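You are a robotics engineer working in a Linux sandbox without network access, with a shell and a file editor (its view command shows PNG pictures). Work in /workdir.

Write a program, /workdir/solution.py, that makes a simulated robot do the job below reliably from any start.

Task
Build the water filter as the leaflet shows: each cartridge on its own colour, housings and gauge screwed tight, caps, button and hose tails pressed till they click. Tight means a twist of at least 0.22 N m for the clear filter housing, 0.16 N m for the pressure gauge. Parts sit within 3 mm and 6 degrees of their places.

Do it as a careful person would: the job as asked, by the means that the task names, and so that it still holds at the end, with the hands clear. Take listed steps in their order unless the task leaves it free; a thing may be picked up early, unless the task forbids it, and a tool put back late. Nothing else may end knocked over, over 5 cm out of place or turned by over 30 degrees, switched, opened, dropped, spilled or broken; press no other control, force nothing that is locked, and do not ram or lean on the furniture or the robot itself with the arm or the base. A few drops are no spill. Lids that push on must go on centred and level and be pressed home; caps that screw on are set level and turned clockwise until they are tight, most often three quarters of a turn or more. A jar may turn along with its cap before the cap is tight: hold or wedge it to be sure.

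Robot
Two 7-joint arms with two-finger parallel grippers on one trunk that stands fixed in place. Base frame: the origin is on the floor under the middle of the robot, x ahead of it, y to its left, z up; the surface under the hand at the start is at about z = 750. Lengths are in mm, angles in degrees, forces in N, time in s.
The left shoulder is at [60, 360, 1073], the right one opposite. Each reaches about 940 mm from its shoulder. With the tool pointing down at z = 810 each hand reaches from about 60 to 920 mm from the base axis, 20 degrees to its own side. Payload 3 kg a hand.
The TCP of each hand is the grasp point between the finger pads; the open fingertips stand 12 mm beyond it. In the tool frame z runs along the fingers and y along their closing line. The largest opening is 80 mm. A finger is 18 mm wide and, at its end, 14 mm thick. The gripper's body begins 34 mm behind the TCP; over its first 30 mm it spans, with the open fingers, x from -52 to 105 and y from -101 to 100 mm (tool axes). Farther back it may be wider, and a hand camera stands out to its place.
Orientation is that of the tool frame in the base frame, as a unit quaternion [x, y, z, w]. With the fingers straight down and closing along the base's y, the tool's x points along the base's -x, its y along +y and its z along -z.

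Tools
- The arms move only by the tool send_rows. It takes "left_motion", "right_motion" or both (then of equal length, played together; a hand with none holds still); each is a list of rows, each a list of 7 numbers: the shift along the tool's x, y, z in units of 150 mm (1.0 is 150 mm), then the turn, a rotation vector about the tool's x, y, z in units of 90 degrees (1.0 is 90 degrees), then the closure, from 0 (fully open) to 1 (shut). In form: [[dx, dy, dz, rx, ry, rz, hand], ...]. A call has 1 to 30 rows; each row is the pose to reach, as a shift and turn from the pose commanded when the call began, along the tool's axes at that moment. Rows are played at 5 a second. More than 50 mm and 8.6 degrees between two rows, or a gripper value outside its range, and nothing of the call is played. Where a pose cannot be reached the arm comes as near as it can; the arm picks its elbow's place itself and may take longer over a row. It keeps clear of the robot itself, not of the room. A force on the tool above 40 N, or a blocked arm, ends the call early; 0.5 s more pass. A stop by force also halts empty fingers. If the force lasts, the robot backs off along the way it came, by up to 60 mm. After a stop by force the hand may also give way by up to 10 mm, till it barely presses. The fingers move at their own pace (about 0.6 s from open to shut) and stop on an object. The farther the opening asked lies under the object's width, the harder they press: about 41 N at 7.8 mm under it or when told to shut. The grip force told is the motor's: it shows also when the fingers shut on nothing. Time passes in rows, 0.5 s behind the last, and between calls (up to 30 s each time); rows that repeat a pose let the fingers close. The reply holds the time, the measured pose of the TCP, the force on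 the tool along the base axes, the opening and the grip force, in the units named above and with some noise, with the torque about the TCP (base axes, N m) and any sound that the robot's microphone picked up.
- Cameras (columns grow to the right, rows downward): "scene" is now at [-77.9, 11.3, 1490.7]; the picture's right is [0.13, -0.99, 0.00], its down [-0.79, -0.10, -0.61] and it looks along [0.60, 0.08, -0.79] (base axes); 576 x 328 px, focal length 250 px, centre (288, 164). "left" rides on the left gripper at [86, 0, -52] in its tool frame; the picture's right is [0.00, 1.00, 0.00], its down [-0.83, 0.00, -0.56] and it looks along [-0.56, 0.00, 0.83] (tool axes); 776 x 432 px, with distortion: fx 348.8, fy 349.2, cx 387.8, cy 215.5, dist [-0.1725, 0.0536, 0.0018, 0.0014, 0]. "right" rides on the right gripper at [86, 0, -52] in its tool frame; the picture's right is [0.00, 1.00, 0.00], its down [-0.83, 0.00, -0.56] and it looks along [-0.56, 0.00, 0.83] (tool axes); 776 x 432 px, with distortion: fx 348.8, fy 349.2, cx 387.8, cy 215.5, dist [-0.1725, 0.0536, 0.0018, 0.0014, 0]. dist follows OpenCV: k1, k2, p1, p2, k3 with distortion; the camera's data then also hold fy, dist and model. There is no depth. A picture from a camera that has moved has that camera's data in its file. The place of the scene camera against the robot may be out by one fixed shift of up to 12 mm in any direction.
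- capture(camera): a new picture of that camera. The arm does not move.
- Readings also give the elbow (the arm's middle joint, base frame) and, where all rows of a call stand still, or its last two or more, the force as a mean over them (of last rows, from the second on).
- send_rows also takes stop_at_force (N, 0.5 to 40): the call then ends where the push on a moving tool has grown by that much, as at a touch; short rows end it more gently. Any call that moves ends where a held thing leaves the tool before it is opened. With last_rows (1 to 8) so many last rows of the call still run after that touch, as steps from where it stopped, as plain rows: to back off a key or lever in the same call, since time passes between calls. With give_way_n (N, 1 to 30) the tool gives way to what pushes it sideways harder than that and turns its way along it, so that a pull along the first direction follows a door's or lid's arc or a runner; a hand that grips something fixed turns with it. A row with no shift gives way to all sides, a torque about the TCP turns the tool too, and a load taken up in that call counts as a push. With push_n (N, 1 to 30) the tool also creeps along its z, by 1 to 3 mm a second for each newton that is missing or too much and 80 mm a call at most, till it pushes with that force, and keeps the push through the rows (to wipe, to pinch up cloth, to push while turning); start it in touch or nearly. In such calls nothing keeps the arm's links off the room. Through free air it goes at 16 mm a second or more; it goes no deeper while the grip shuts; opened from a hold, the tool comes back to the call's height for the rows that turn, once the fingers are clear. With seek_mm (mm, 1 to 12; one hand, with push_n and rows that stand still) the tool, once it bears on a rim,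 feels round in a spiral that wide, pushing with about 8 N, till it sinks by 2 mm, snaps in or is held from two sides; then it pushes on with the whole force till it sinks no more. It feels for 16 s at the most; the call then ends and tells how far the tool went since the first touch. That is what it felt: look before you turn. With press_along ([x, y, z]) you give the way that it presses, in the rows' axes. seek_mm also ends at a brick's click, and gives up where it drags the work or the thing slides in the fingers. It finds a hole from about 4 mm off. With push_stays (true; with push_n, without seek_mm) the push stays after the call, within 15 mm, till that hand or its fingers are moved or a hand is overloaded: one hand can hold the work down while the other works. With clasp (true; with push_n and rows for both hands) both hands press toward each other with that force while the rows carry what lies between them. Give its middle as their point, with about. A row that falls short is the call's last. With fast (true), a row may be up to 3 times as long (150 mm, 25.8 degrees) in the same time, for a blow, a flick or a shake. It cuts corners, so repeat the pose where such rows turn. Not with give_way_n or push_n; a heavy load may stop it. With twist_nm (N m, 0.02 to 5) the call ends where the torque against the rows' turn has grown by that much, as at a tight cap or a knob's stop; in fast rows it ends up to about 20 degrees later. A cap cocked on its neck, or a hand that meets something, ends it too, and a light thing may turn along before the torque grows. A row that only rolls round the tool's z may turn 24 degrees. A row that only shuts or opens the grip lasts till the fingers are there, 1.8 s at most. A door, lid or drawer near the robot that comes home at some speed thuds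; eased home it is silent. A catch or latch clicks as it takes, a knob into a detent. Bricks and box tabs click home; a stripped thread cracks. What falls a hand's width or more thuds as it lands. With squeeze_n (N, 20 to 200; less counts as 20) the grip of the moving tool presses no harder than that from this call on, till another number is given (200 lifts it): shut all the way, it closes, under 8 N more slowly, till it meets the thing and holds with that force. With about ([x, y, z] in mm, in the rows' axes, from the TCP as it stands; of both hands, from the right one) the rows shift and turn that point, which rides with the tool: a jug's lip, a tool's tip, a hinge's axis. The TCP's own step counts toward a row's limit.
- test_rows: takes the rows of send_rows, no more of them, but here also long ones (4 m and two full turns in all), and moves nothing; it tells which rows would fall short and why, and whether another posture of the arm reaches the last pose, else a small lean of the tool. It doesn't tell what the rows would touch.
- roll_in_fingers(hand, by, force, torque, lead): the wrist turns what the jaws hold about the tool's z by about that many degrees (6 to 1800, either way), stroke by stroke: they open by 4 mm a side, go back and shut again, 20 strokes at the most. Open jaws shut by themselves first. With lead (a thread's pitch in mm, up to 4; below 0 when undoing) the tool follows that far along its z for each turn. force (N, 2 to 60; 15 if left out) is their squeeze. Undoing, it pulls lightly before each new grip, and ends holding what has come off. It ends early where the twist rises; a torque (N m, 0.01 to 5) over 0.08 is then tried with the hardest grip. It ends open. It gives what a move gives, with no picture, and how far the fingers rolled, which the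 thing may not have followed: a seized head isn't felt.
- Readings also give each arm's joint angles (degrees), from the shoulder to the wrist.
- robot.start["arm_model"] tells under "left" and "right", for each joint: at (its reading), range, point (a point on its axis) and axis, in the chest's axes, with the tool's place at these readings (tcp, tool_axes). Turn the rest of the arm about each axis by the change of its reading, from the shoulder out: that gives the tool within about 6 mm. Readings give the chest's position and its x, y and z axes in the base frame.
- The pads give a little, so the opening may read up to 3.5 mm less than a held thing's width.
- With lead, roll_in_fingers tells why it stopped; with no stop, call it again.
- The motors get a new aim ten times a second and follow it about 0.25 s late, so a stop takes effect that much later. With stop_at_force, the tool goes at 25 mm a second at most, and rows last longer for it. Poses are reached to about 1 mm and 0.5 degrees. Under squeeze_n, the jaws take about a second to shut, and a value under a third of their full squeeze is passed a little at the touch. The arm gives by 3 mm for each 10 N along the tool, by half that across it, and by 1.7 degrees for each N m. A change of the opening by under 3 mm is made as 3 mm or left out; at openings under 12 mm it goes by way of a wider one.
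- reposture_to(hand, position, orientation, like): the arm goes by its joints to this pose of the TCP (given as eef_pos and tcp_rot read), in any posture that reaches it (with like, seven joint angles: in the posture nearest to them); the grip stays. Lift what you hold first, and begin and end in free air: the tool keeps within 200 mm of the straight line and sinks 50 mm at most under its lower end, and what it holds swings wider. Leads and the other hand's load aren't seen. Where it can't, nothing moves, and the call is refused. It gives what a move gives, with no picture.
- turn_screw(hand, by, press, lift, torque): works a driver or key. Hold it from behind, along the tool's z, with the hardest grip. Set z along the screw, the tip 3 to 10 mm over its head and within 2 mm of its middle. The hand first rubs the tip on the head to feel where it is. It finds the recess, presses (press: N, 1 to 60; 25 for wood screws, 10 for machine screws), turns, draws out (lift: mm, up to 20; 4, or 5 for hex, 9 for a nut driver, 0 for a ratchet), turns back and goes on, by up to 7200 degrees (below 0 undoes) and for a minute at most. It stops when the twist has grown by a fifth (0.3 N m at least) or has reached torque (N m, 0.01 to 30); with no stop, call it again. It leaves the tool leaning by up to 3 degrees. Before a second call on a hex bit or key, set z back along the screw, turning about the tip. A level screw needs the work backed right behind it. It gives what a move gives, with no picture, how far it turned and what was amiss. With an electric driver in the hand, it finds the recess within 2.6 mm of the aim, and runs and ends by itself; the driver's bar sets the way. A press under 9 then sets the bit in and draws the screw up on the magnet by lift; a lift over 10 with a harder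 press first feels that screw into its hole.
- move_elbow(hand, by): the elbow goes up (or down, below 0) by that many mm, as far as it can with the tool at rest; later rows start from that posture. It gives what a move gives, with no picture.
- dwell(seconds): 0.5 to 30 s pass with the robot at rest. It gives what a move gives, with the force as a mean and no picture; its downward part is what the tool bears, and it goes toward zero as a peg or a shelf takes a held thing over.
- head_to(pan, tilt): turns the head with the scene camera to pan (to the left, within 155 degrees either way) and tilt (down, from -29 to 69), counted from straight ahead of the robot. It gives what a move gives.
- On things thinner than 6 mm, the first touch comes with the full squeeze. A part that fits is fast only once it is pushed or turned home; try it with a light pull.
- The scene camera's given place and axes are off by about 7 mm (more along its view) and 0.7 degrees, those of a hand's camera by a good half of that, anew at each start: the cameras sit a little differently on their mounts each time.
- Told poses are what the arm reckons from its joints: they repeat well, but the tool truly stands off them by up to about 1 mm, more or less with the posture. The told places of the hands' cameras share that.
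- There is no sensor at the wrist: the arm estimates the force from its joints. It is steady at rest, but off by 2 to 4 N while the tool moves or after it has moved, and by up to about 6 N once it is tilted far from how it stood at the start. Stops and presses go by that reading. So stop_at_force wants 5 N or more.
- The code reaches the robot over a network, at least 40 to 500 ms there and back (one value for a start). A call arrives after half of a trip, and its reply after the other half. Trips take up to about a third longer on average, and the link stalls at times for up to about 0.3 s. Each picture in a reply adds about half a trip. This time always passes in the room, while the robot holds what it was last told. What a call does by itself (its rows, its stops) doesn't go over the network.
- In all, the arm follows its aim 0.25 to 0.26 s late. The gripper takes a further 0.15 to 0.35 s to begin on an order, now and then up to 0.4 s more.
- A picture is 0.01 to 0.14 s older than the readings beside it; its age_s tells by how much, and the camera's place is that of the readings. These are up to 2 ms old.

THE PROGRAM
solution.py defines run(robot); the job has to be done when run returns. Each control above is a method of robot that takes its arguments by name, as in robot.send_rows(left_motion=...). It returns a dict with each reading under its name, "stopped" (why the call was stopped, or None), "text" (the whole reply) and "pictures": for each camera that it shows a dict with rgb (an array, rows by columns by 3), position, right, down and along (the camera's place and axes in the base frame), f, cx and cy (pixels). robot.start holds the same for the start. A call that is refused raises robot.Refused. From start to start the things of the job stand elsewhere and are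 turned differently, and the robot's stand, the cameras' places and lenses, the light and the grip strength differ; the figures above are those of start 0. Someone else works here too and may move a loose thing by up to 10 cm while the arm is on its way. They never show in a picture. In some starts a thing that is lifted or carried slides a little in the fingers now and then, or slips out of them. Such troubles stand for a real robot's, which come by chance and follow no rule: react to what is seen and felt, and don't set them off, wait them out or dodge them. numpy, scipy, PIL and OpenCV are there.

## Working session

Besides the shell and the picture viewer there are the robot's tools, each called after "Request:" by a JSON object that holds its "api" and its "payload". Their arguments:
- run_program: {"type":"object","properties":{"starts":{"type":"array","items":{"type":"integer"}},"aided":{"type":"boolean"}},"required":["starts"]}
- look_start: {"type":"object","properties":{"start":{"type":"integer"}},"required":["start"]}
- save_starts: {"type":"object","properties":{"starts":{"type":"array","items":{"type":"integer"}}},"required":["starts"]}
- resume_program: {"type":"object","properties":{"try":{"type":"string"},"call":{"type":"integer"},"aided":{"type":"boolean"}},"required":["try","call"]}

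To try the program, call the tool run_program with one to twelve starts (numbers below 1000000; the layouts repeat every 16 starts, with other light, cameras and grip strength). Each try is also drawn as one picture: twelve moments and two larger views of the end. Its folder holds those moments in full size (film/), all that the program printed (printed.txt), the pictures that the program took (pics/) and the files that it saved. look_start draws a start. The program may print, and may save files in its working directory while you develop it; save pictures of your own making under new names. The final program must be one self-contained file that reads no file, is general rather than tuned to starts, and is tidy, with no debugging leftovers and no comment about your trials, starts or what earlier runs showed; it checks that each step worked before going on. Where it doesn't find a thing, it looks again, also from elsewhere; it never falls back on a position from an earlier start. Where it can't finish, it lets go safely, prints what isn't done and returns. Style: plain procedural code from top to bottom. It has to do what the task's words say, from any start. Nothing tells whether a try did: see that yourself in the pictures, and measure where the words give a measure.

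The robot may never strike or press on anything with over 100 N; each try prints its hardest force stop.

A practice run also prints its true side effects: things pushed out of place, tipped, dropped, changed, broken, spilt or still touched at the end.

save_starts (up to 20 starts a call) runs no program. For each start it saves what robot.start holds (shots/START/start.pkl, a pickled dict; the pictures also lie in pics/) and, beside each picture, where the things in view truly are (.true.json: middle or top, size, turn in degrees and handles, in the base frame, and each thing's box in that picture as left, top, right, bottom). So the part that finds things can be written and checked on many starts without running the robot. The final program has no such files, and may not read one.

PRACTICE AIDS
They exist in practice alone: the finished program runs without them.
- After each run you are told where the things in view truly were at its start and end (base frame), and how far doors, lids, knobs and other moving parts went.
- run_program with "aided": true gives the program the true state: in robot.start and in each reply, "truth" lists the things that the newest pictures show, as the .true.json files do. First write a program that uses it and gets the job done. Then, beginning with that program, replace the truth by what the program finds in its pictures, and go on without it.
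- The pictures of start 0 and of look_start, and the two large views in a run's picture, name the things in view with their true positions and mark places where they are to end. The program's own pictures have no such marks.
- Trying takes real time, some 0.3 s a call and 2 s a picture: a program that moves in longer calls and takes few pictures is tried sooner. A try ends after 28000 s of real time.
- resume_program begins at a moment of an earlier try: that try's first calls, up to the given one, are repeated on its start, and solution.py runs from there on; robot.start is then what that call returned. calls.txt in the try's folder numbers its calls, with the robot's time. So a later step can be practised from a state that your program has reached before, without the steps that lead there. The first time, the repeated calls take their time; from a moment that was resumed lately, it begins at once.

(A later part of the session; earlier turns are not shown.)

```bash
cd /workdir; cat src/g_find.py src/h_clear.py
```

```text
# ---------------------------------------------------------------- finding things

CELL = 3.0
LEVELS = np.array([761.0, 771.0, 783.0, 840.0, 897.0])
# The ways a thing can rest: the tilt of its axis and the number of headings to try.
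RESTS = {"base": [(0, 72)], "ring": [(0, 1)], "pin": [(0, 1)], "cap": [(0, 1), (90, 6)], "button": [(0, 1), (90, 6)],
         "tail": [(100, 18), (0, 1)], "gauge": [(0, 1), (57, 12), (90, 12), (180, 1)], "housing": [(90, 60), (0, 1)],
         **{colour: [(0, 1), (90, 36)] for colour in COLOURS}}


def cells(low, high):
    """A grid over the bench between two corners."""
    return np.stack(np.meshgrid(np.arange(low[0], high[0], CELL), np.arange(low[1], high[1], CELL), indexing="ij"), -1)


def at_level(xy, z):
    return np.concatenate([xy, np.full(np.shape(xy)[:-1] + (1,), z)], -1)


def covered(view, level):
    """Where the picture shows the fingers or a known thing, the base's slab aside if it is under this level."""
    mask = np.zeros(view["rgb"].shape[:2], np.uint8)
    tubes, boxes = ([solid for solid in some if solid[0] != "blue" or level < MAT_Z + SLAB] for some in screens(view, S["things"]))
    shapes = [p + np.stack(np.meshgrid(*np.linspace(low, high, 5).T), -1).reshape(-1, 3) @ rot.T
              for _, p, rot, low, high in boxes]
    for _, foot, axis, _, outer, length in tubes:
        rim = foot + outer * heading(np.arange(0, 360, 30)) @ frame(axis, [0.6, 0.7, 0.1]).T
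        shapes.append(np.concatenate([rim, rim + axis * length]))
    for points in shapes:
        px = project(view, points)
        if in_picture(view, px, -60).any():
            cv2.fillConvexPoly(mask, cv2.convexHull(px[in_picture(view, px, -200)].astype(np.int32)), 1)
    return mask


def votes(views, xy, colour, level):
    """For each cell, how well the pictures agree that this colour is there at this height."""
    total, count = np.zeros((2,) + xy.shape[:2], np.float32)
    for view in views:
        px = project(view, at_level(xy, level))
        seen = in_picture(view, px) & (sample(covered(view, level), px) == 0)
        tints = tints_at(view, px[seen])
        total[seen] += likeness(tints, TINTS[colour]) + (likeness(tints, TINTS["olive"]) if colour == "clear" else 0)
        count[seen] += 1
    return total / np.maximum(count, min(len(views), 2))


def resting(kind, xy, tilt, bearing, floor=MAT_Z):
    thing = new_thing(kind, np.zeros(3), turn(UP, bearing) @ turn([0, 1, 0], tilt))
    thing["p"] += np.r_[xy - middle(thing)[:2], floor + 7 * (kind == "ring") - lowest(thing)]
    return thing


def stencils(thing):
    """The thing's colours as seen from above, each with its level, as kernels: above 0 inside, below 0 round about."""
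    lying_housing = thing["kind"] == "housing" and thing["rot"][2, 2] < 0.5
    tubes, boxes = solids([thing], lying_housing)
    half = int((165 if boxes else height_of(thing["kind"]) / 2 + 40) / CELL) * CELL
    grid = cells((-half, -half), (half + 1, half + 1))
    met, far = cast(np.array([0.1, 0.1, 2e4]), at_level(grid, MAT_Z).reshape(-1, 3), tubes, boxes)
    met, top = met.reshape(len(grid), -1), 2e4 - far.reshape(len(grid), -1)
    colours = np.array([solid[0] for solid in tubes + boxes] + ["none"])[met]
    for colour in set(colours.ravel()) - {"none", "steel", "hole"}:
        inside = (colours == colour).astype(np.uint8)
        grown = [cv2.dilate(inside, cv2.getStructuringElement(cv2.MORPH_ELLIPSE, (k, k))) for k in (3, 9)]
        band, z = grown[1] - grown[0], np.median(top[inside > 0]) - (22 if lying_housing else 7)
        if inside.sum() > 4:
            yield colour, LEVELS[np.abs(LEVELS - z).argmin()], inside / inside.sum() - band / band.sum()


def guesses(views, xy, kind, floor):
    """Spot by spot, the likeliest first: the poses from which to fit a thing of this kind."""
    maps, poses, scores = {}, [], []
    for tilt, number in RESTS[kind]:
        kernels = list(stencils(resting(kind, np.zeros(2), tilt, 0)))
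        maps.update({(colour, level): votes(views, xy, colour, level + floor - MAT_Z)
                     for colour, level, _ in kernels if (colour, level) not in maps})
        for bearing in np.arange(number) * 360 / number:
            size = len(kernels[0][2])
            spin = cv2.getRotationMatrix2D((size // 2, size // 2), bearing, 1)
            shares = [cv2.filter2D(maps[colour, level], -1, cv2.warpAffine(kernel, spin, (size, size)))
                      for colour, level, kernel in kernels]
            scores.append((np.mean(shares, 0) + np.min(shares, 0)) / 2)
            poses.append((tilt, bearing))
    scores = np.array(scores)
    best = scores.max(0)
    for _, p, rot, low, high in S["leaflet"]:
        local = (at_level(xy, MAT_Z) - p) @ rot
        best[(local[..., 2] < high[2] + 15) & (local[..., 1] > low[1] + 20) & (local[..., 1] < high[1] - 20)] = -1
    while best.max() > 0.06:
        apart = np.linalg.norm(xy - xy.reshape(-1, 2)[best.argmax()], axis=-1)
        local, spots, starts = scores[:, apart < 10], xy[apart < 10], []
        for tilt, number in RESTS[kind]:
            own = [k for k, pose in enumerate(poses) if pose[0] == tilt]
            first, ways = int(local[own].max(1).argmax()), 2 if number > 12 else 6
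            starts += [resting(kind, spots[local[k].argmax()], *poses[k], floor)
                       for k in {own[(first + number * i // ways) % number] for i in range(ways)} if local[k].max() > 0.4 * local.max()]
        yield starts
        best[apart < 18] = -1


def best_views(thing, views):
    """The nearest pictures that have the thing in them."""
    seen = [view for view in views if in_picture(view, project(view, middle(thing)), 12)
            and np.linalg.norm(view["eye"] - middle(thing)) < 650]
    return sorted(seen, key=lambda view: np.linalg.norm(view["eye"] - middle(thing)))[:4]


def inside(thing, point):
    local = (point - middle(thing)) @ thing["rot"]
    if thing["kind"] == "base":
        return abs(local[0]) < HALF_X and abs(local[1]) < HALF_Y and local[2] < 0
    return np.hypot(*local[:2]) < radius_of(thing["kind"]) and abs(local[2]) < height_of(thing["kind"]) / 2 + 2


def over_base(point):
    return (np.abs((point - S["base"]["p"]) @ S["base"]["rot"])[:2] < (HALF_X + 10, HALF_Y + 10)).all()


def plausible(thing, floor):
    """Whether a thing could rest like this: not in the air, not in the bench, and not inside another."""
    if floor > MAT_Z:
        if not (over_base(middle(thing)) and TABLE_Z < lowest(thing) < floor + 20):
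            return False
    elif not TABLE_Z - 5 < lowest(thing) < MAT_Z + (16 if thing["kind"] == "ring" else 6):
        return False
    return not any(inside(other, middle(thing)) or inside(thing, middle(other)) for other in S["things"] if other["kind"] != "pin")


def find(views, xy, kind, wanted, floor=MAT_Z):
    """Note up to so many more things of this kind that these pictures show over this grid, the clearest first."""
    spread, tried = (10, 10, 3, 1, 1, 5) if kind == "base" else (8, 8, 5, 15, 15, 15), []
    for _, starts in zip(range(3 * wanted + 3), guesses(views, xy, kind, floor) if wanted > 0 else ()):
        tried += [fit(thing, best_views(thing, views), spread, reaches=(9, 7, 5, 3, 2))
                  for thing in starts if len(best_views(thing, views)) > 1]
    S["tried"] = tried  #DEV
    taken = []
    for thing in sorted(tried, key=lambda thing: -thing["evidence"]):
        if len(taken) < wanted and thing["evidence"] > 3 and thing["score"] > 0.33 and plausible(thing, floor):
            taken.append(thing)
            S["things"].append(thing)
    return taken


def find_leaflet(points):
    """The leaflet on its stand, as the leaning plane on which most of the raised features lie."""
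    points, best, dice = points[points[:, 2] > 815], [], np.random.default_rng(0)
    for _ in range(300 * (len(points) > 30)):
        a, b, c = dice.choice(points, 3)
        normal = unit(np.cross(b - a, c - a))
        on = points[np.abs((points - a) @ normal) < 4]
        best = on if len(on) > len(best) and 0.3 < abs(normal[2]) < 0.7 else best
    if len(best) > 25:
        centre = best.mean(0)
        normal = np.linalg.svd(best - centre, full_matrices=False)[2][2]
        axes = frame(normal * np.sign(normal[2]), UP)
        left, right = np.percentile((best - centre) @ axes[:, 1], [2, 98])
        foot, across = (TABLE_Z - centre[2]) / axes[2, 0], (left + right) / 2
        S["leaflet"] = [("leaflet", centre, axes, [foot, across - 250, -5], [foot + 310, across + 250, 8])]


# ---------------------------------------------------------------- keeping clear

# The hand's body, the box on its back, the camera and the wrist: lower and upper corners in the tool's axes.
HAND_BOXES = [((-24, -102, -60), (24, 102, -34)), ((-32, -102, -100), (32, 102, -60)), ((-52, -14, -82), (-28, 14, -42)),
              ((20, -16, -98), (110, 16, -48)), ((-52, -52, -240), (52, 52, -100))]
FAR = 30.0          # gaps wider than this are all alike
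BLOCKED = 100.0     # the cost of a pose for each loose thing that has to be moved out of its way


def filled(low, high, step):
    """Points all through a box."""
    sides = [np.linspace(a, b, int(np.ceil((b - a) / step)) + 1) for a, b in zip(low, high)]
    return np.stack(np.meshgrid(*sides), -1).reshape(-1, 3)


def skin(thing):
    """Points on the thing's outside."""
    tubes, boxes = solids([thing], True)
    points = [p + filled((*low[:2], high[2]), high, 12) @ rot.T for _, p, rot, low, high in boxes]
    for _, foot, axis, _, outer, length in tubes:
        rim = outer * heading(np.linspace(0, 360, int(8 + outer / 2), endpoint=False)) @ frame(axis, [0.6, 0.7, 0.1]).T
        points += [foot + axis * z + rim for z in np.linspace(0, length, int(length / 12) + 2)] + [foot + axis * length + rim / 2]
    return np.concatenate(points)


def obstacles(ignore=()):
    """Points on all that stands about, each lot with its thing if that is a loose part, else with None."""
    follow()
    lots = [(thing if thing["on"] is None and thing["kind"] in END_GRIP else None, skin(thing))
            for thing in S["things"] if not any(thing is other for other in ignore)]
    lots += [(None, p + filled((*low[:2], high[2]), high, 14) @ rot.T) for _, p, rot, low, high in S["leaflet"]]
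    return lots + [(None, points) for points in S["fixtures"]]


def load_boxes(hand):
    """A box round what the hand holds, in the tool's axes."""
    if not held(hand):
        return []
    points = skin(new_thing(held(hand)["kind"], *held(hand)["local"]))
    return [(points.min(0), points.max(0))]


def gaps(points, boxes, p, rot):
    """For each pose of the tool, the gap between its boxes and the points."""
    low, high = np.array(boxes, float).transpose(1, 0, 2)
    points = points[((points > p.min(0) - 300) & (points < p.max(0) + 300)).all(1)]
    local = (points - p[:, None]) @ rot
    pose, point = np.nonzero(((local > low.min(0) - FAR) & (local < high.max(0) + FAR)).all(-1))
    near, gap = local[pose, point][:, None], np.full(len(p), FAR)
    np.minimum.at(gap, pose, np.linalg.norm(np.maximum(np.maximum(low - near, near - high), 0), axis=-1).min(1))
    return gap


def underside(boxes, rot):
    """For each attitude of the tool, the height of its boxes' lowest corner over the TCP."""
    return (np.array(boxes, float) * rot[:, None, None, 2]).min(2).sum(-1).min(-1)


def rate(hand, p, rot, boxes, lots, approach=60.0):
    """The cost of each pose, reached along the fingers (infinite if it can't be), and the loose thing in its way."""
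    q, awkward = postures(hand, np.concatenate([p, p - approach * rot[:, :, 2]]), np.concatenate([rot, rot]))
    wrist, cost = forward(hand, q[:len(p)])[2][:, 5], awkward.reshape(2, -1).max(0)
    cost[(p[:, 2] + underside(HAND_BOXES, rot) < MAT_Z + 4) | (wrist[:, 2] < MAT_Z + 80)] = np.inf
    swept, blocker = [(np.subtract(low, (0, 0, approach)), high) for low, high in boxes + HAND_BOXES], [None] * len(p)
    for thing, points in lots:
        gap = np.minimum(gaps(points, swept, p, rot), np.linalg.norm(points[::3] - wrist[:, None], axis=2).min(1) - 75)
        cost += np.where(gap < 3, BLOCKED if thing else np.inf, (np.maximum(20 - gap, 0) / 5) ** 2)
        blocker = [thing if close else before for close, before in zip(gap < 3, blocker)]
    return cost, blocker


def way_across(hand, p, rot):
    """Poses from the hand's own to this one, as the joints would go."""
    ends = reading(hand, "joint angles"), postures(hand, p, rot)[0][0]
    places, attitudes, _, _ = forward(hand, np.linspace(*ends, 21))
    if np.linalg.norm(places[-1] - p) > 5 or angle_of(attitudes[-1] @ rot.T) > 1.5:
        raise Trouble(f"the {hand} hand does not reach {p.round()}")
    longest = max(np.linalg.norm(np.diff(places, axis=0), axis=1).max() / 40,
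                  angle_of(attitudes[1:] @ attitudes[:-1].transpose(0, 2, 1)).max() / 7)
    places, attitudes, _, _ = forward(hand, np.linspace(*ends, int(20 * longest) + 2))
    (places[0], attitudes[0]), places[-1], attitudes[-1] = aimed_pose(hand), p, rot
    return places, attitudes


def travel(hand, p, rot):
    """Go to a pose: up as far as is needed to be clear of all things, across, and down."""
    start, (places, attitudes) = aimed_pose(hand), way_across(hand, p, rot)
    boxes = HAND_BOXES + finger_boxes(max(S["gap"][hand], reading(hand, "opening"))) + load_boxes(hand)
    points = np.concatenate([np.zeros((1, 3))] + [points for _, points in obstacles([held(hand)])])
    needed = np.maximum(places[:, 2], MAT_Z + 20 - underside(boxes, attitudes))
    count = np.arange(len(places))
    ramp = 20 * np.maximum(np.abs(count - count[:, None]) - 2, 0)
    while True:
        places[:, 2] = (needed - ramp).max(1)
        close = gaps(points, boxes, places, attitudes) < 18
        if not close.any():
            break
        needed[close] = places[close, 2] + 15
    across = list(zip(places, attitudes))
    stopped = send(hand, line(start, across[0]) + across + across[-1:] + line(across[-1], (p, rot)) + [(p, rot)])
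    if stopped and np.linalg.norm(reading(hand, "force")) > 10:
        raise Trouble(f"the {hand} hand met something on its way")
    if stopped or not arrived(hand, p, rot):
        high, here = 995 - underside(boxes, attitudes).min(), aimed_pose(hand)
        move(hand, np.r_[here[0][:2], max(high, here[0][2])], here[1])
        go_by_joints(hand, np.r_[p[:2], high], rot)
        move(hand, p, rot)
        if not arrived(hand, p, rot):
            raise Trouble(f"the {hand} hand does not get to {p.round()}")


def park(hand):
    """Take the hand out of the way of the other arm, and give its own arm an easy posture."""
    p = np.array([300, 520 * SIDE[hand], 1120])
    if not arrived(hand, p, DOWN):
        travel(hand, p, DOWN)
        if np.abs(reading(hand, "joint angles") - postures(hand, p, DOWN)[0][0]).max() > 15:
            go_by_joints(hand, p, DOWN)
```

```bash
cd /workdir; cat src/i_look.py
```

```text
# ---------------------------------------------------------------- looking

WANTED = {"base": 1, "ring": 3, "cap": 3, "orange": 1, "black": 1, "housing": 3, "white": 1,
          "button": 1, "gauge": 1, "tail": 2, "pin": 3}
# The views over the bench, for the left hand and mirrored for the right: spot looked at, yaw, lean and distance.
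OVERVIEW = [(640, 130, 30, 10, 400), (680, 430, 10, 12, 400), (420, 490, 0, 24, 390), (400, 250, 80, 12, 380),
            (500, 110, -20, 20, 360), (450, 40, -60, 0, 400), (540, 360, -100, 24, 370), (350, 540, -50, 20, 380)]
BENCH = cells((235, -620), (1000, 720))
YAWS = np.arange(0, 360, 15)
FAINT = ("tail", "gauge", "housing")        # shiny or clear, so that less of their outline shows


def look(hand):
    follow()
    return make_view(call("capture", camera=hand)["pictures"][hand], hand)


def viewpoint(hand, spot, yaw, lean, far):
    """The tool's pose from which its camera has this spot in the middle of the picture."""
    rot, (place, axes) = tool_down(yaw, lean), S["mount"][hand]
    return spot - rot @ (place + axes[:, 2] * far), rot


def overview(shift=0.0):
    views = []
    for hand in HANDS:
        park(OTHER[hand])
        S["gap"][hand], side = 80.0, SIDE[hand]
        for x, y, yaw, lean, far in OVERVIEW:
            pose = viewpoint(hand, np.array([x, y * side, MAT_Z]), (yaw + shift) * side, lean, far)
            if postures(hand, *pose)[1][0] < np.inf:
                travel(hand, *pose)
                views.append(look(hand))
    return views


def refit(thing, views, spread, axes=np.eye(3), starts=(), least=0.32, reaches=(8, 5, 3, 2, 2)):
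    """Fit a known thing anew, also from other starting poses. If the pictures don't bear it out, it stays as it was."""
    before, tries = (thing["p"], thing["rot"]), []
    for p, rot in (before, *starts):
        thing.update(p=p, rot=rot)
        tries.append(dict(fit(thing, views, spread, axes, reaches)))
    rivals = [one for one in tries if one["evidence"] > tries[0]["evidence"] + 2 and one["score"] > max(0.9 * tries[0]["score"], 0.2)]
    thing.update(max(rivals, key=lambda one: one["evidence"], default=tries[0]))
    note_fit(thing, before, tries)  #DEV
    if thing["score"] < least * (0.55 if thing["kind"] in FAINT else 1):
        thing["p"], thing["rot"] = before
        return False
    return True


def reversed_pose(part):
    """The part's pose if it lay the other way round."""
    length = 99.0 if part["kind"] in COLOURS else height_of(part["kind"])
    return part["p"] + part["rot"][:, 2] * length, part["rot"] * (1, -1, -1)


def mind_hole(part, views):
    """Only the hole tells the two ends of a button or a cap apart: see at which end it is."""
    vote, axis = 0.0, part["rot"][:, 2]
    for view in views if part["kind"] in ("button", "cap") else ():
        end = np.sign((view["eye"] - middle(part)) @ axis)
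        face = middle(part) + end * axis * height_of(part["kind"]) / 2
        far, facing = np.linalg.norm(view["eye"] - face), abs(unit(view["eye"] - face) @ axis)
        circles = face + np.multiply.outer((0.5, 2.2, 6.8), heading(YAWS) @ part["rot"].T)
        px = project(view, circles)
        if facing > max(0.25, far / 1000) and in_picture(view, px).all():
            if (cast(view["eye"], circles[1], *others(part, view))[1] > far - 5).all():
                light = sample(view["smooth"], px).sum(-1)
                vote -= end * facing / far * (0.72 - np.percentile(light[:2], 25) / (np.median(light[2]) + 1))
    if vote < 0:
        part["p"], part["rot"] = reversed_pose(part)


def settle(part, views):
    """A part that seems to stand nearly upright on the table, the mat or a puck stands exactly so."""
    mind_hole(part, views)
    floor = min((TABLE_Z, MAT_Z, PUCK_Z)[:2 + (part["kind"] == "ring")], key=lambda z: abs(z - part["p"][2]))
    if part["kind"] in END_GRIP and tilt_of(part) < 9:
        displace(part, middle(part), np.zeros(3), swing(part["rot"][:, 2], UP))
        if abs(part["p"][2] - floor) < 3.6:
            part["p"] = np.r_[part["p"][:2], floor]
        fit(part, views, (3, 3, 0.1, 0.05, 0.05, 0.05), reaches=(4, 2, 2))


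def take_stock(views, xy):
    """Check the loose things over this grid against the pictures, drop those that are gone, and find what is missing."""
    assembly = [thing for thing in S["things"] if thing["on"] == "base"]
    for thing in list(S["things"]):
        own, place = best_views(thing, views), middle(thing)[:2]
        if thing["on"] is None and len(own) > 1 and (place > xy[0, 0]).all() and (place < xy[-1, -1]).all():
            if refit(thing, own, (3, 3, 2, 1, 1, 2) if thing["kind"] == "base" else (3, 3, 2, 8, 8, 8), least=0.3):
                settle(thing, own)
            elif thing["kind"] != "pin":
                forget(thing)
    if not things_of("base"):
        S["things"] = [thing for thing in S["things"] if thing["on"] != "base"]
        find(views, xy, "base", 1)
        S["things"] += assembly
        if not things_of("base"):
            return
    S["base"] = things_of("base")[0]
    follow()
    for kind, number in WANTED.items():
        for thing in find(views, xy, kind, number - len(things_of(kind))):
            settle(thing, best_views(thing, views))
    for kind in S["lost"] - {"base"}:
        if len(things_of(kind)) < WANTED[kind] and kind == S["step"][0] and not seat_taken():
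            find_on_seat(views)
        find(views, cells(S["base"]["p"][:2] - 160, S["base"]["p"][:2] + 160), kind, WANTED[kind] - len(things_of(kind)), MAT_Z + SLAB)
    note_stock()  #DEV


def cell_of(points):
    """The indices of the bench's cells under these points."""
    cell = np.clip(np.round((points[..., :2] - BENCH[0, 0]) / CELL).astype(int), 0, np.subtract(BENCH.shape[:2], 1))
    return cell[..., 0], cell[..., 1]


def map_bench(views):
    """Note how much bare mat or table is round each cell, the pucks under the rings, and the large things at the back."""
    bare = [(votes(views, BENCH, colour, z) > 0.7).astype(np.uint8) for colour, z in (("mat", MAT_Z), ("wood", TABLE_Z))]
    mat, wood = (cv2.distanceTransform(np.pad(cell, 1), cv2.DIST_L2, 5)[1:-1, 1:-1] * CELL for cell in bare)
    pieces, sizes = cv2.connectedComponentsWithStats(cv2.dilate((mat > CELL).astype(np.uint8), np.ones((9, 9))))[1:3]
    corners = cv2.boxPoints(cv2.minAreaRect(cv2.findNonZero(((pieces == 1 + sizes[1:, 4].argmax()) & (mat > CELL)).astype(np.uint8))))
    board = cv2.dilate(cv2.fillConvexPoly(np.zeros_like(bare[0]), corners.round().astype(np.int32), 1), np.ones((7, 7)))
    S["room"], S["floor"] = np.where(board, mat, wood - 25), np.where(board, MAT_Z, TABLE_Z)
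    large = cv2.morphologyEx(1 - bare[1], cv2.MORPH_OPEN, np.ones((31, 31))) > 0
    clutter = at_level(BENCH, TABLE_Z + 150)[::5, ::5][(large & (BENCH[..., 0] > BENCH[board > 0][:, 0].max() + 70))[::5, ::5]]
    for _, p, rot, low, high in S["leaflet"]:
        across = (clutter - p) @ rot[:, 1]
        clutter = clutter[(across < low[1] - 60) | (across > high[1] + 60)]
        under = p + filled((low[0] + 40, low[1], 0), (low[0] + 40, high[1], 0), 3) @ rot.T
        across = (under[wood[cell_of(under)] == 0] - p) @ rot[:, 1]
        if len(across) > 100:
            low[1], high[1] = across.min() - 5, across.max() + 5
    S["fixtures"] = [np.concatenate([clutter, clutter - 70 * UP, np.zeros((1, 3))])]
    S["fixtures"] += [np.r_[ring["p"][:2], MAT_Z + 7] + 28 * heading(YAWS) for ring in things_of("ring") if ring["p"][2] > MAT_Z + 6]


def first_survey():
    views = overview()
    find_leaflet(calibrate(views))
    for attempt in range(3):
        if find(views, BENCH, "base", 1):
            balance(views, things_of("base")[0]["p"] * (1, 0, 1) + (-40, 50, 0))
            take_stock(views, BENCH)
            map_bench(views)
            return
        balance(views, np.array([500, 50, MAT_Z]))
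        views += overview(25 * (attempt + 1))
    raise Trouble("the base is not to be seen")


def look_round(spot):
    """Take stock of all that is near a spot, from three sides."""
    spot, lots, options = np.r_[spot[:2], MAT_Z], obstacles(), []
    for hand in HANDS:
        p, rot = (np.array(column) for column in zip(*(viewpoint(hand, spot, yaw, 16, 340) for yaw in YAWS)))
        cost = np.minimum(rate(hand, p, rot, finger_boxes(80), lots)[0], BLOCKED)
        for first in range(len(YAWS)):
            for apart in (3, 5):
                three = (first + apart * np.arange(3)) % len(YAWS)
                options.append((cost[three].sum() - apart + 3 * (hand != S["busy"]), hand, three[cost[three] < BLOCKED], p, rot))
    _, hand, chosen, p, rot = min(options, key=lambda option: option[0])
    park(OTHER[hand])
    S["gap"][hand], views = 80.0, []
    for k in chosen:
        travel(hand, p[k], rot[k])
        views.append(look(hand))
    take_stock(views, cells(spot[:2] - 210, spot[:2] + 210))
```

```bash
cd /workdir; cat src/j_take.py
```

```text
# ---------------------------------------------------------------- taking parts and setting them down

# Grips from a part's end and from its side: the width between the pads, and the TCP's distance from its foot.
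END_GRIP = {"button": (18.7, 18.5), "tail": (9.8, 32), "gauge": (37.1, 26), "ring": (5.3, 14.2), "cap": (24.7, 18),
            "housing": (37, 152), **{colour: (32.4, 92) for colour in COLOURS}}
SIDE_GRIP = {"tail": (17.1, (8,)), "housing": (53, (80, 95, 65, 110, 50, 35)), **{colour: (31.6, (45, 58, 32, 20)) for colour in COLOURS}}
RING_WALL = 25.3
HOVER = 60.0
MOST_LEAN = (-28.0, 45.0)       # with the hand low over the bench: the camera downward, and upward


def grasps(part):
    """The ways to take a part. From the "end" it can be mounted, from the "side" handed over, else only moved."""
    kind, foot, axis, tilt = part["kind"], part["p"], part["rot"][:, 2], tilt_of(part)
    bearing, (width, height), ways = np.degrees(np.arctan2(axis[1], axis[0])), END_GRIP[kind], []
    if kind == "ring":
        for yaw in YAWS:
            aligned = swing(UP, axis) @ tool_down(yaw)
            for n, rot in enumerate((aligned, tool_down(yaw))[:1 + (tilt > 5)]):
                ways += [("end", 2 * n, width, foot + axis * 2.5 + side * RING_WALL * aligned[:, 1] - rot[:, 2] * (height - 2.5), rot)
                         for side in (-1, 1)]
    elif tilt < 9:
        ways = [("end", 0, width, foot + axis * height, swing(UP, axis) @ tool_down(yaw)) for yaw in YAWS]
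    elif tilt > 50 and kind in SIDE_GRIP:
        across, heights = SIDE_GRIP[kind]
        for askew in (0, -14, 14, -28, 28) if kind == "tail" else (0,):
            for flip in (0, 180):
                rot = tool_down(bearing + askew + flip)
                ways += [("other" if flip or askew else "side", (askew / 8) ** 2 + n, across, foot + axis * s, rot) for n, s in enumerate(heights)]
                ways += [("other", (askew / 8) ** 2 + 5, width, foot + axis * 29, rot)] * (kind == "tail")
    else:
        for flip, lean in ((180, max(-tilt, MOST_LEAN[0])), (0, min(tilt, MOST_LEAN[1]))):
            for yaw, askew in [(yaw, 0) for yaw in YAWS[::2]] if tilt > 160 else [(bearing + flip, a) for a in (0, -18, 18)]:
                for share in (1, 0.6, 0.2):
                    rot = tool_down(yaw + askew, lean * share)
                    ways.append(("other", (askew / 8) ** 2 + max(tilt - abs(lean) * share, 0) / 6, width,
                                 foot + axis * (height - 8.5) - rot[:, 2] * 8.5, rot))
    floor = max(lowest(part), (S["base"]["p"][2] + SLAB + 0.5) * (over_base(middle(part)) and middle(part)[2] > MAT_Z + SLAB and lowest(part) > MAT_Z + 20))
    for use, cost, width, p, rot in ways:
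        gap = 14.0 if kind == "ring" else width + 15
        tips = p + filled((-9, -gap / 2 - 14, 12), (9, gap / 2 + 14, 12), 9) @ rot.T
        too_low = max(floor + (1.6 if kind == "ring" else 2.5) - tips[:, 2].min(), 0)
        cost += 3 * max((S["floor"][cell_of(tips)] + 1 - tips[:, 2] - too_low).max(), 0) + 8 * too_low * (kind == "ring")
        cost += 25 * sum(np.linalg.norm(p - plan["p"]) < 14 and angle_of(rot @ plan["rot"].T) < 25 for plan in S["failed"])
        yield dict(part=part, use=use, cost=cost, p=p + UP * too_low, rot=rot, width=width, gap=gap)


def best_grasp(part, afterwards):
    """The cheapest way to take a part, given the cost of what must follow for each hand and kind of grip."""
    every, lots, plans = list(grasps(part)), obstacles([part]), []
    for width, gap in {(way["width"], way["gap"]) for way in every}:
        ways = [way for way in every if way["width"] == width]
        p, rot = (np.array([way[key] for way in ways]) for key in ("p", "rot"))
        for hand in HANDS:
            cost, blocker = rate(hand, p, rot, finger_boxes(gap) + finger_boxes(width), lots)
            cost += 1.0 * (hand != S["busy"]) + angle_of(rot @ DOWN.T) / 120 + np.maximum(-SIDE[hand] * p[:, 1], 0) / 60
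            plans += [dict(way, hand=hand, blocker=thing, cost=way["cost"] + more + afterwards.get((hand, way["use"]), 0))
                      for way, more, thing in zip(ways, cost, blocker)]
    return min(plans, key=lambda plan: plan["cost"])


def confirm(part, view):
    """Find a loose part anew in a close picture. A lying cartridge may also be the other way round."""
    starts = [reversed_pose(part)] * (part["kind"] in COLOURS and tilt_of(part) > 50)
    if not refit(part, [view], (4, 4, 1, 6, 6, 6), starts=starts, reaches=(12, 8, 5, 3, 2)):
        raise Trouble(f"the {part['kind']} is not where it was")
    settle(part, [view])


def check_hold(hand, view, spread):
    """See how the part sits in the fingers. The spread is along and about the tool's axes."""
    part, rot = held(hand), view["tool_axes"]
    ways = (-UP, rot[:, 2])[:1 + (rot[2, 2] > -0.7)]
    slid = [(part["p"] + way * far, part["rot"]) for way in ways for far in (3.5, 7, 12) if spread[2] > 1.2]
    if refit(part, [view], spread, rot, slid, least=0.22):
        mind_hole(part, [view])
    attach(part, hand)


def seize(hand, part, width, slack=0.0):
    """Shut the fingers on a part, which comes to lie midway between the pads."""
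    opening = grip(hand, 0, 20 if part["kind"] == "ring" else 200)
    if not width - 2.5 < opening < width + 2.5 + slack:
        grip(hand, width + 12)
        raise Trouble(f"the fingers did not get the {part['kind']}")
    attach(part, hand)
    foot, axes = part["local"]
    axis, along = unit(axes[:, 2] * (1, opening > width + 2.5, 1)), foot @ axes[:, 2]
    aside = np.copysign(RING_WALL - 1.2, foot[1]) * (part["kind"] == "ring")
    part.update(local=((foot - axes[:, 2] * along) * (1, 0, 1) + axis * along + (0, aside, 0), swing(axes[:, 2], axis) @ axes), width=width)


def pick(plan):
    """Look at a part from just above it and take it. Tells whether it still lay so that the plan held."""
    hand, part = plan["hand"], plan["part"]
    park(OTHER[hand])
    S["gap"][hand], S["spot"] = plan["gap"], middle(part)
    S["failed"].append(plan)
    travel(hand, plan["p"] - plan["rot"][:, 2] * HOVER, plan["rot"])
    confirm(part, look(hand))
    apart = lambda way: np.linalg.norm(way["p"] - plan["p"]) + angle_of(way["rot"] @ plan["rot"].T)
    way = min((way for way in grasps(part) if (way["use"], way["width"]) == (plan["use"], plan["width"])), key=apart, default=None)
    if way is None or apart(way) > 14:
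        S["failed"].pop()
        return False
    if feel_to(hand, way["p"], way["rot"]) > 4 and tool_pose(hand)[0][2] > MAT_Z + 15.5:
        raise Trouble(f"the fingers do not get down beside the {part['kind']}")
    if part["kind"] == "ring":
        move(hand, way["p"], way["rot"])
    seize(hand, part, way["width"], 8 * (way["use"] == "other"))
    check_hold(hand, look(hand), (0.8, 0.4, 1.0, 0.3, 0.5 if way["use"] == "end" else 3, 0.3))
    p, rot = aimed_pose(hand)
    if not pull_free(hand, line((p, rot), (p + UP * 20, rot), 5)):
        let_go(hand)
        raise Trouble(f"the {part['kind']} does not come free")
    S["failed"].pop()
    S["spot"] = None
    return True


def meeting(giver):
    """Where the giver holds its part upright, low over the bench, for the other hand to take it from above."""
    part, taker = held(giver), OTHER[giver]
    (foot, axes), lots, base = part["local"], obstacles([part]), S["base"]["p"]
    p, rot, cost = [], [], []
    for ahead in (0.3, 0.7):
        level = frame([ahead, -SIDE[giver], 0], -UP)
        for x in (420, base[0] - 110, base[0] - 50):
            for y in (0, 90 * SIDE[giver]):
                for z in (920, 960, 1000, 1050, 1100):
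                    p.append((x, y, z))
                    rot.append(swing(level @ axes[:, 2], UP) @ level)
                    cost.append((z - 920) / 25 + abs(x - base[0] + 110) / 30)
    p, rot = np.array(p), np.array(rot)
    cost += rate(giver, p, rot, finger_boxes(80) + load_boxes(giver), lots, 110)[0]
    top, down = p + rot @ foot + UP * END_GRIP[part["kind"]][1], np.array([frame(-UP, one[:, 2]) for one in rot])
    cost += rate(taker, top, down, [], lots)[0]
    if cost.min() >= BLOCKED:
        raise Trouble("there is no room to pass a part from hand to hand")
    return p[cost.argmin()], rot[cost.argmin()]


def hand_over(giver):
    """Stand a part that is held from its side upright, and take it by its end with the other hand."""
    part, taker = held(giver), OTHER[giver]
    (width, height), wide = END_GRIP[part["kind"]], reading(giver, "opening") + 16
    travel(giver, *meeting(giver))
    check_hold(giver, look(giver), (2, 0.4, 1.3, 0.3, 3, 0.3))
    end = lambda: (part["p"] + part["rot"][:, 2] * height, frame(-part["rot"][:, 2], tool_pose(giver)[1][:, 2]))
    S["gap"][taker] = width + 16
    travel(taker, end()[0] + UP * HOVER, end()[1])
    slid = [(part["p"] - UP * far, part["rot"]) for far in (5, 10)]
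    if not refit(part, [look(taker)], (2.5, 2.5, 1, 1.5, 1.5, 1.5), starts=slid, least=0.25):
        raise Trouble(f"the {part['kind']} is not seen in the other hand")
    attach(part, giver)
    if feel_to(taker, *end()) > 3:
        raise Trouble(f"the fingers do not get down beside the {part['kind']}")
    follow()
    seize(taker, part, width, 1.0)
    grip(giver, wide)
    back_off(giver, 110)
    check_hold(taker, look(taker), (1.0, 0.4, 1.0, 0.3, 1.5, 0.3))
    park(giver)
    return taker


def loosen(hand, by):
    """Take the load off the hand, then open it by so much."""
    follow()
    held(hand)["on"] = None
    eased = (0, 0, -0.42 * max(-reading(hand, "force") @ tool_pose(hand)[1][:, 2], 0))
    send_rows(hand, [(eased, np.zeros(3), gap) for gap in (0, reading(hand, "opening") + by)])


def let_go(hand):
    """Open the hand and draw it back. Out of a ring it leans away, so as not to wedge."""
    part = held(hand)
    ring = part["kind"] == "ring"
    loosen(hand, 4 if ring else 12)
    for lean in (6, 14) if ring else (0,):
        p, rot = aimed_pose(hand)
        leaned = turn(np.cross(UP, p - middle(part)), lean) @ rot
        out = p + 13 * (rot - leaned)[:, 2] + UP
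        if pull_free(hand, line((p, rot), (out, leaned)) + line((out, leaned), (out - 25 * leaned[:, 2], leaned), 5)):
            return back_off(hand, HOVER - 26)
    raise Trouble(f"the fingers do not come away from the {part['kind']}")


def within_reach(hand, spots):
    """Whether the hand works with ease at these spots on the bench."""
    return np.abs(np.hypot(spots[:, 0] - 60, spots[:, 1] - 360 * SIDE[hand]) - 510) < 230


def set_down(hand, for_both=False):
    """Put the held part on a free spot: as upright as can be, or lying if it is held from the side."""
    part = held(hand)
    kind, (foot, axes), lots = part["kind"], part["local"], obstacles([part])
    slant, half = np.degrees(np.arctan2(-axes[0, 2], -axes[2, 2])), height_of(kind) / 2
    lying = kind in SIDE_GRIP and bool(abs(slant) > 60)
    rot = np.array([tool_down(yaw, 0 if lying else np.clip(-slant, *MOST_LEAN)) for yaw in YAWS])
    rot = rot[(rot @ axes)[:, 0, 2] > -0.3] if lying else rot[::2]
    under = lowest(new_thing(kind, rot[0] @ foot, rot[0] @ axes))
    boxes = finger_boxes(reading(hand, "opening") + 15) + load_boxes(hand) + [((-125, -102, -98), (125, 102, -48))] * lying
    spots = np.dstack([BENCH, S["floor"]])[::5, ::5][S["room"][::5, ::5] > radius_of(kind) + 10]
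    free = cKDTree(np.concatenate([points for _, points in lots])[:, :2]).query(spots[:, :2])[0] - radius_of(kind)
    merit = np.minimum(free, 110) - 0.12 * np.linalg.norm(spots - tool_pose(hand)[0], axis=1)
    merit -= 200 * for_both * ~within_reach(OTHER[hand], spots)
    merit[(free < 15) | ~within_reach(hand, spots)] = -np.inf
    plans = []
    while len(plans) < 6 and merit.max() > -np.inf:
        spot = spots[merit.argmax()]
        p = spot - (rot @ (foot + axes[:, 2] * half)) * (1, 1, 0) + UP * (0.7 - under)
        ends = cell_of(spot + np.multiply.outer((-half, half), rot @ axes[:, 2]))
        flat = ((S["floor"][ends] == spot[2]) & (S["room"][ends] > 15)).all(0)
        cost = np.where(flat, angle_of(rot @ tool_pose(hand)[1].T) / 120, np.inf)
        if cost.min() < np.inf:
            cost += rate(hand, p, rot, boxes, lots)[0]
        if cost.min() < BLOCKED:
            plans.append((cost.min() - merit.max() / 8, p[cost.argmin()], rot[cost.argmin()]))
        merit[np.linalg.norm(spots - spot, axis=1) < 40] = -np.inf
    if not plans:
        raise Trouble(f"there is no room to set the {kind} down")
    _, p, rot = min(plans, key=lambda plan: plan[0])
    travel(hand, p - rot[:, 2] * 25, rot)
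    feel_to(hand, p, rot, step=3)
    let_go(hand)
    if not lying and tilt_of(part) < 45:
        part.update(p=np.r_[middle(part)[:2], p[2] - 0.7 + under], rot=np.eye(3))
```

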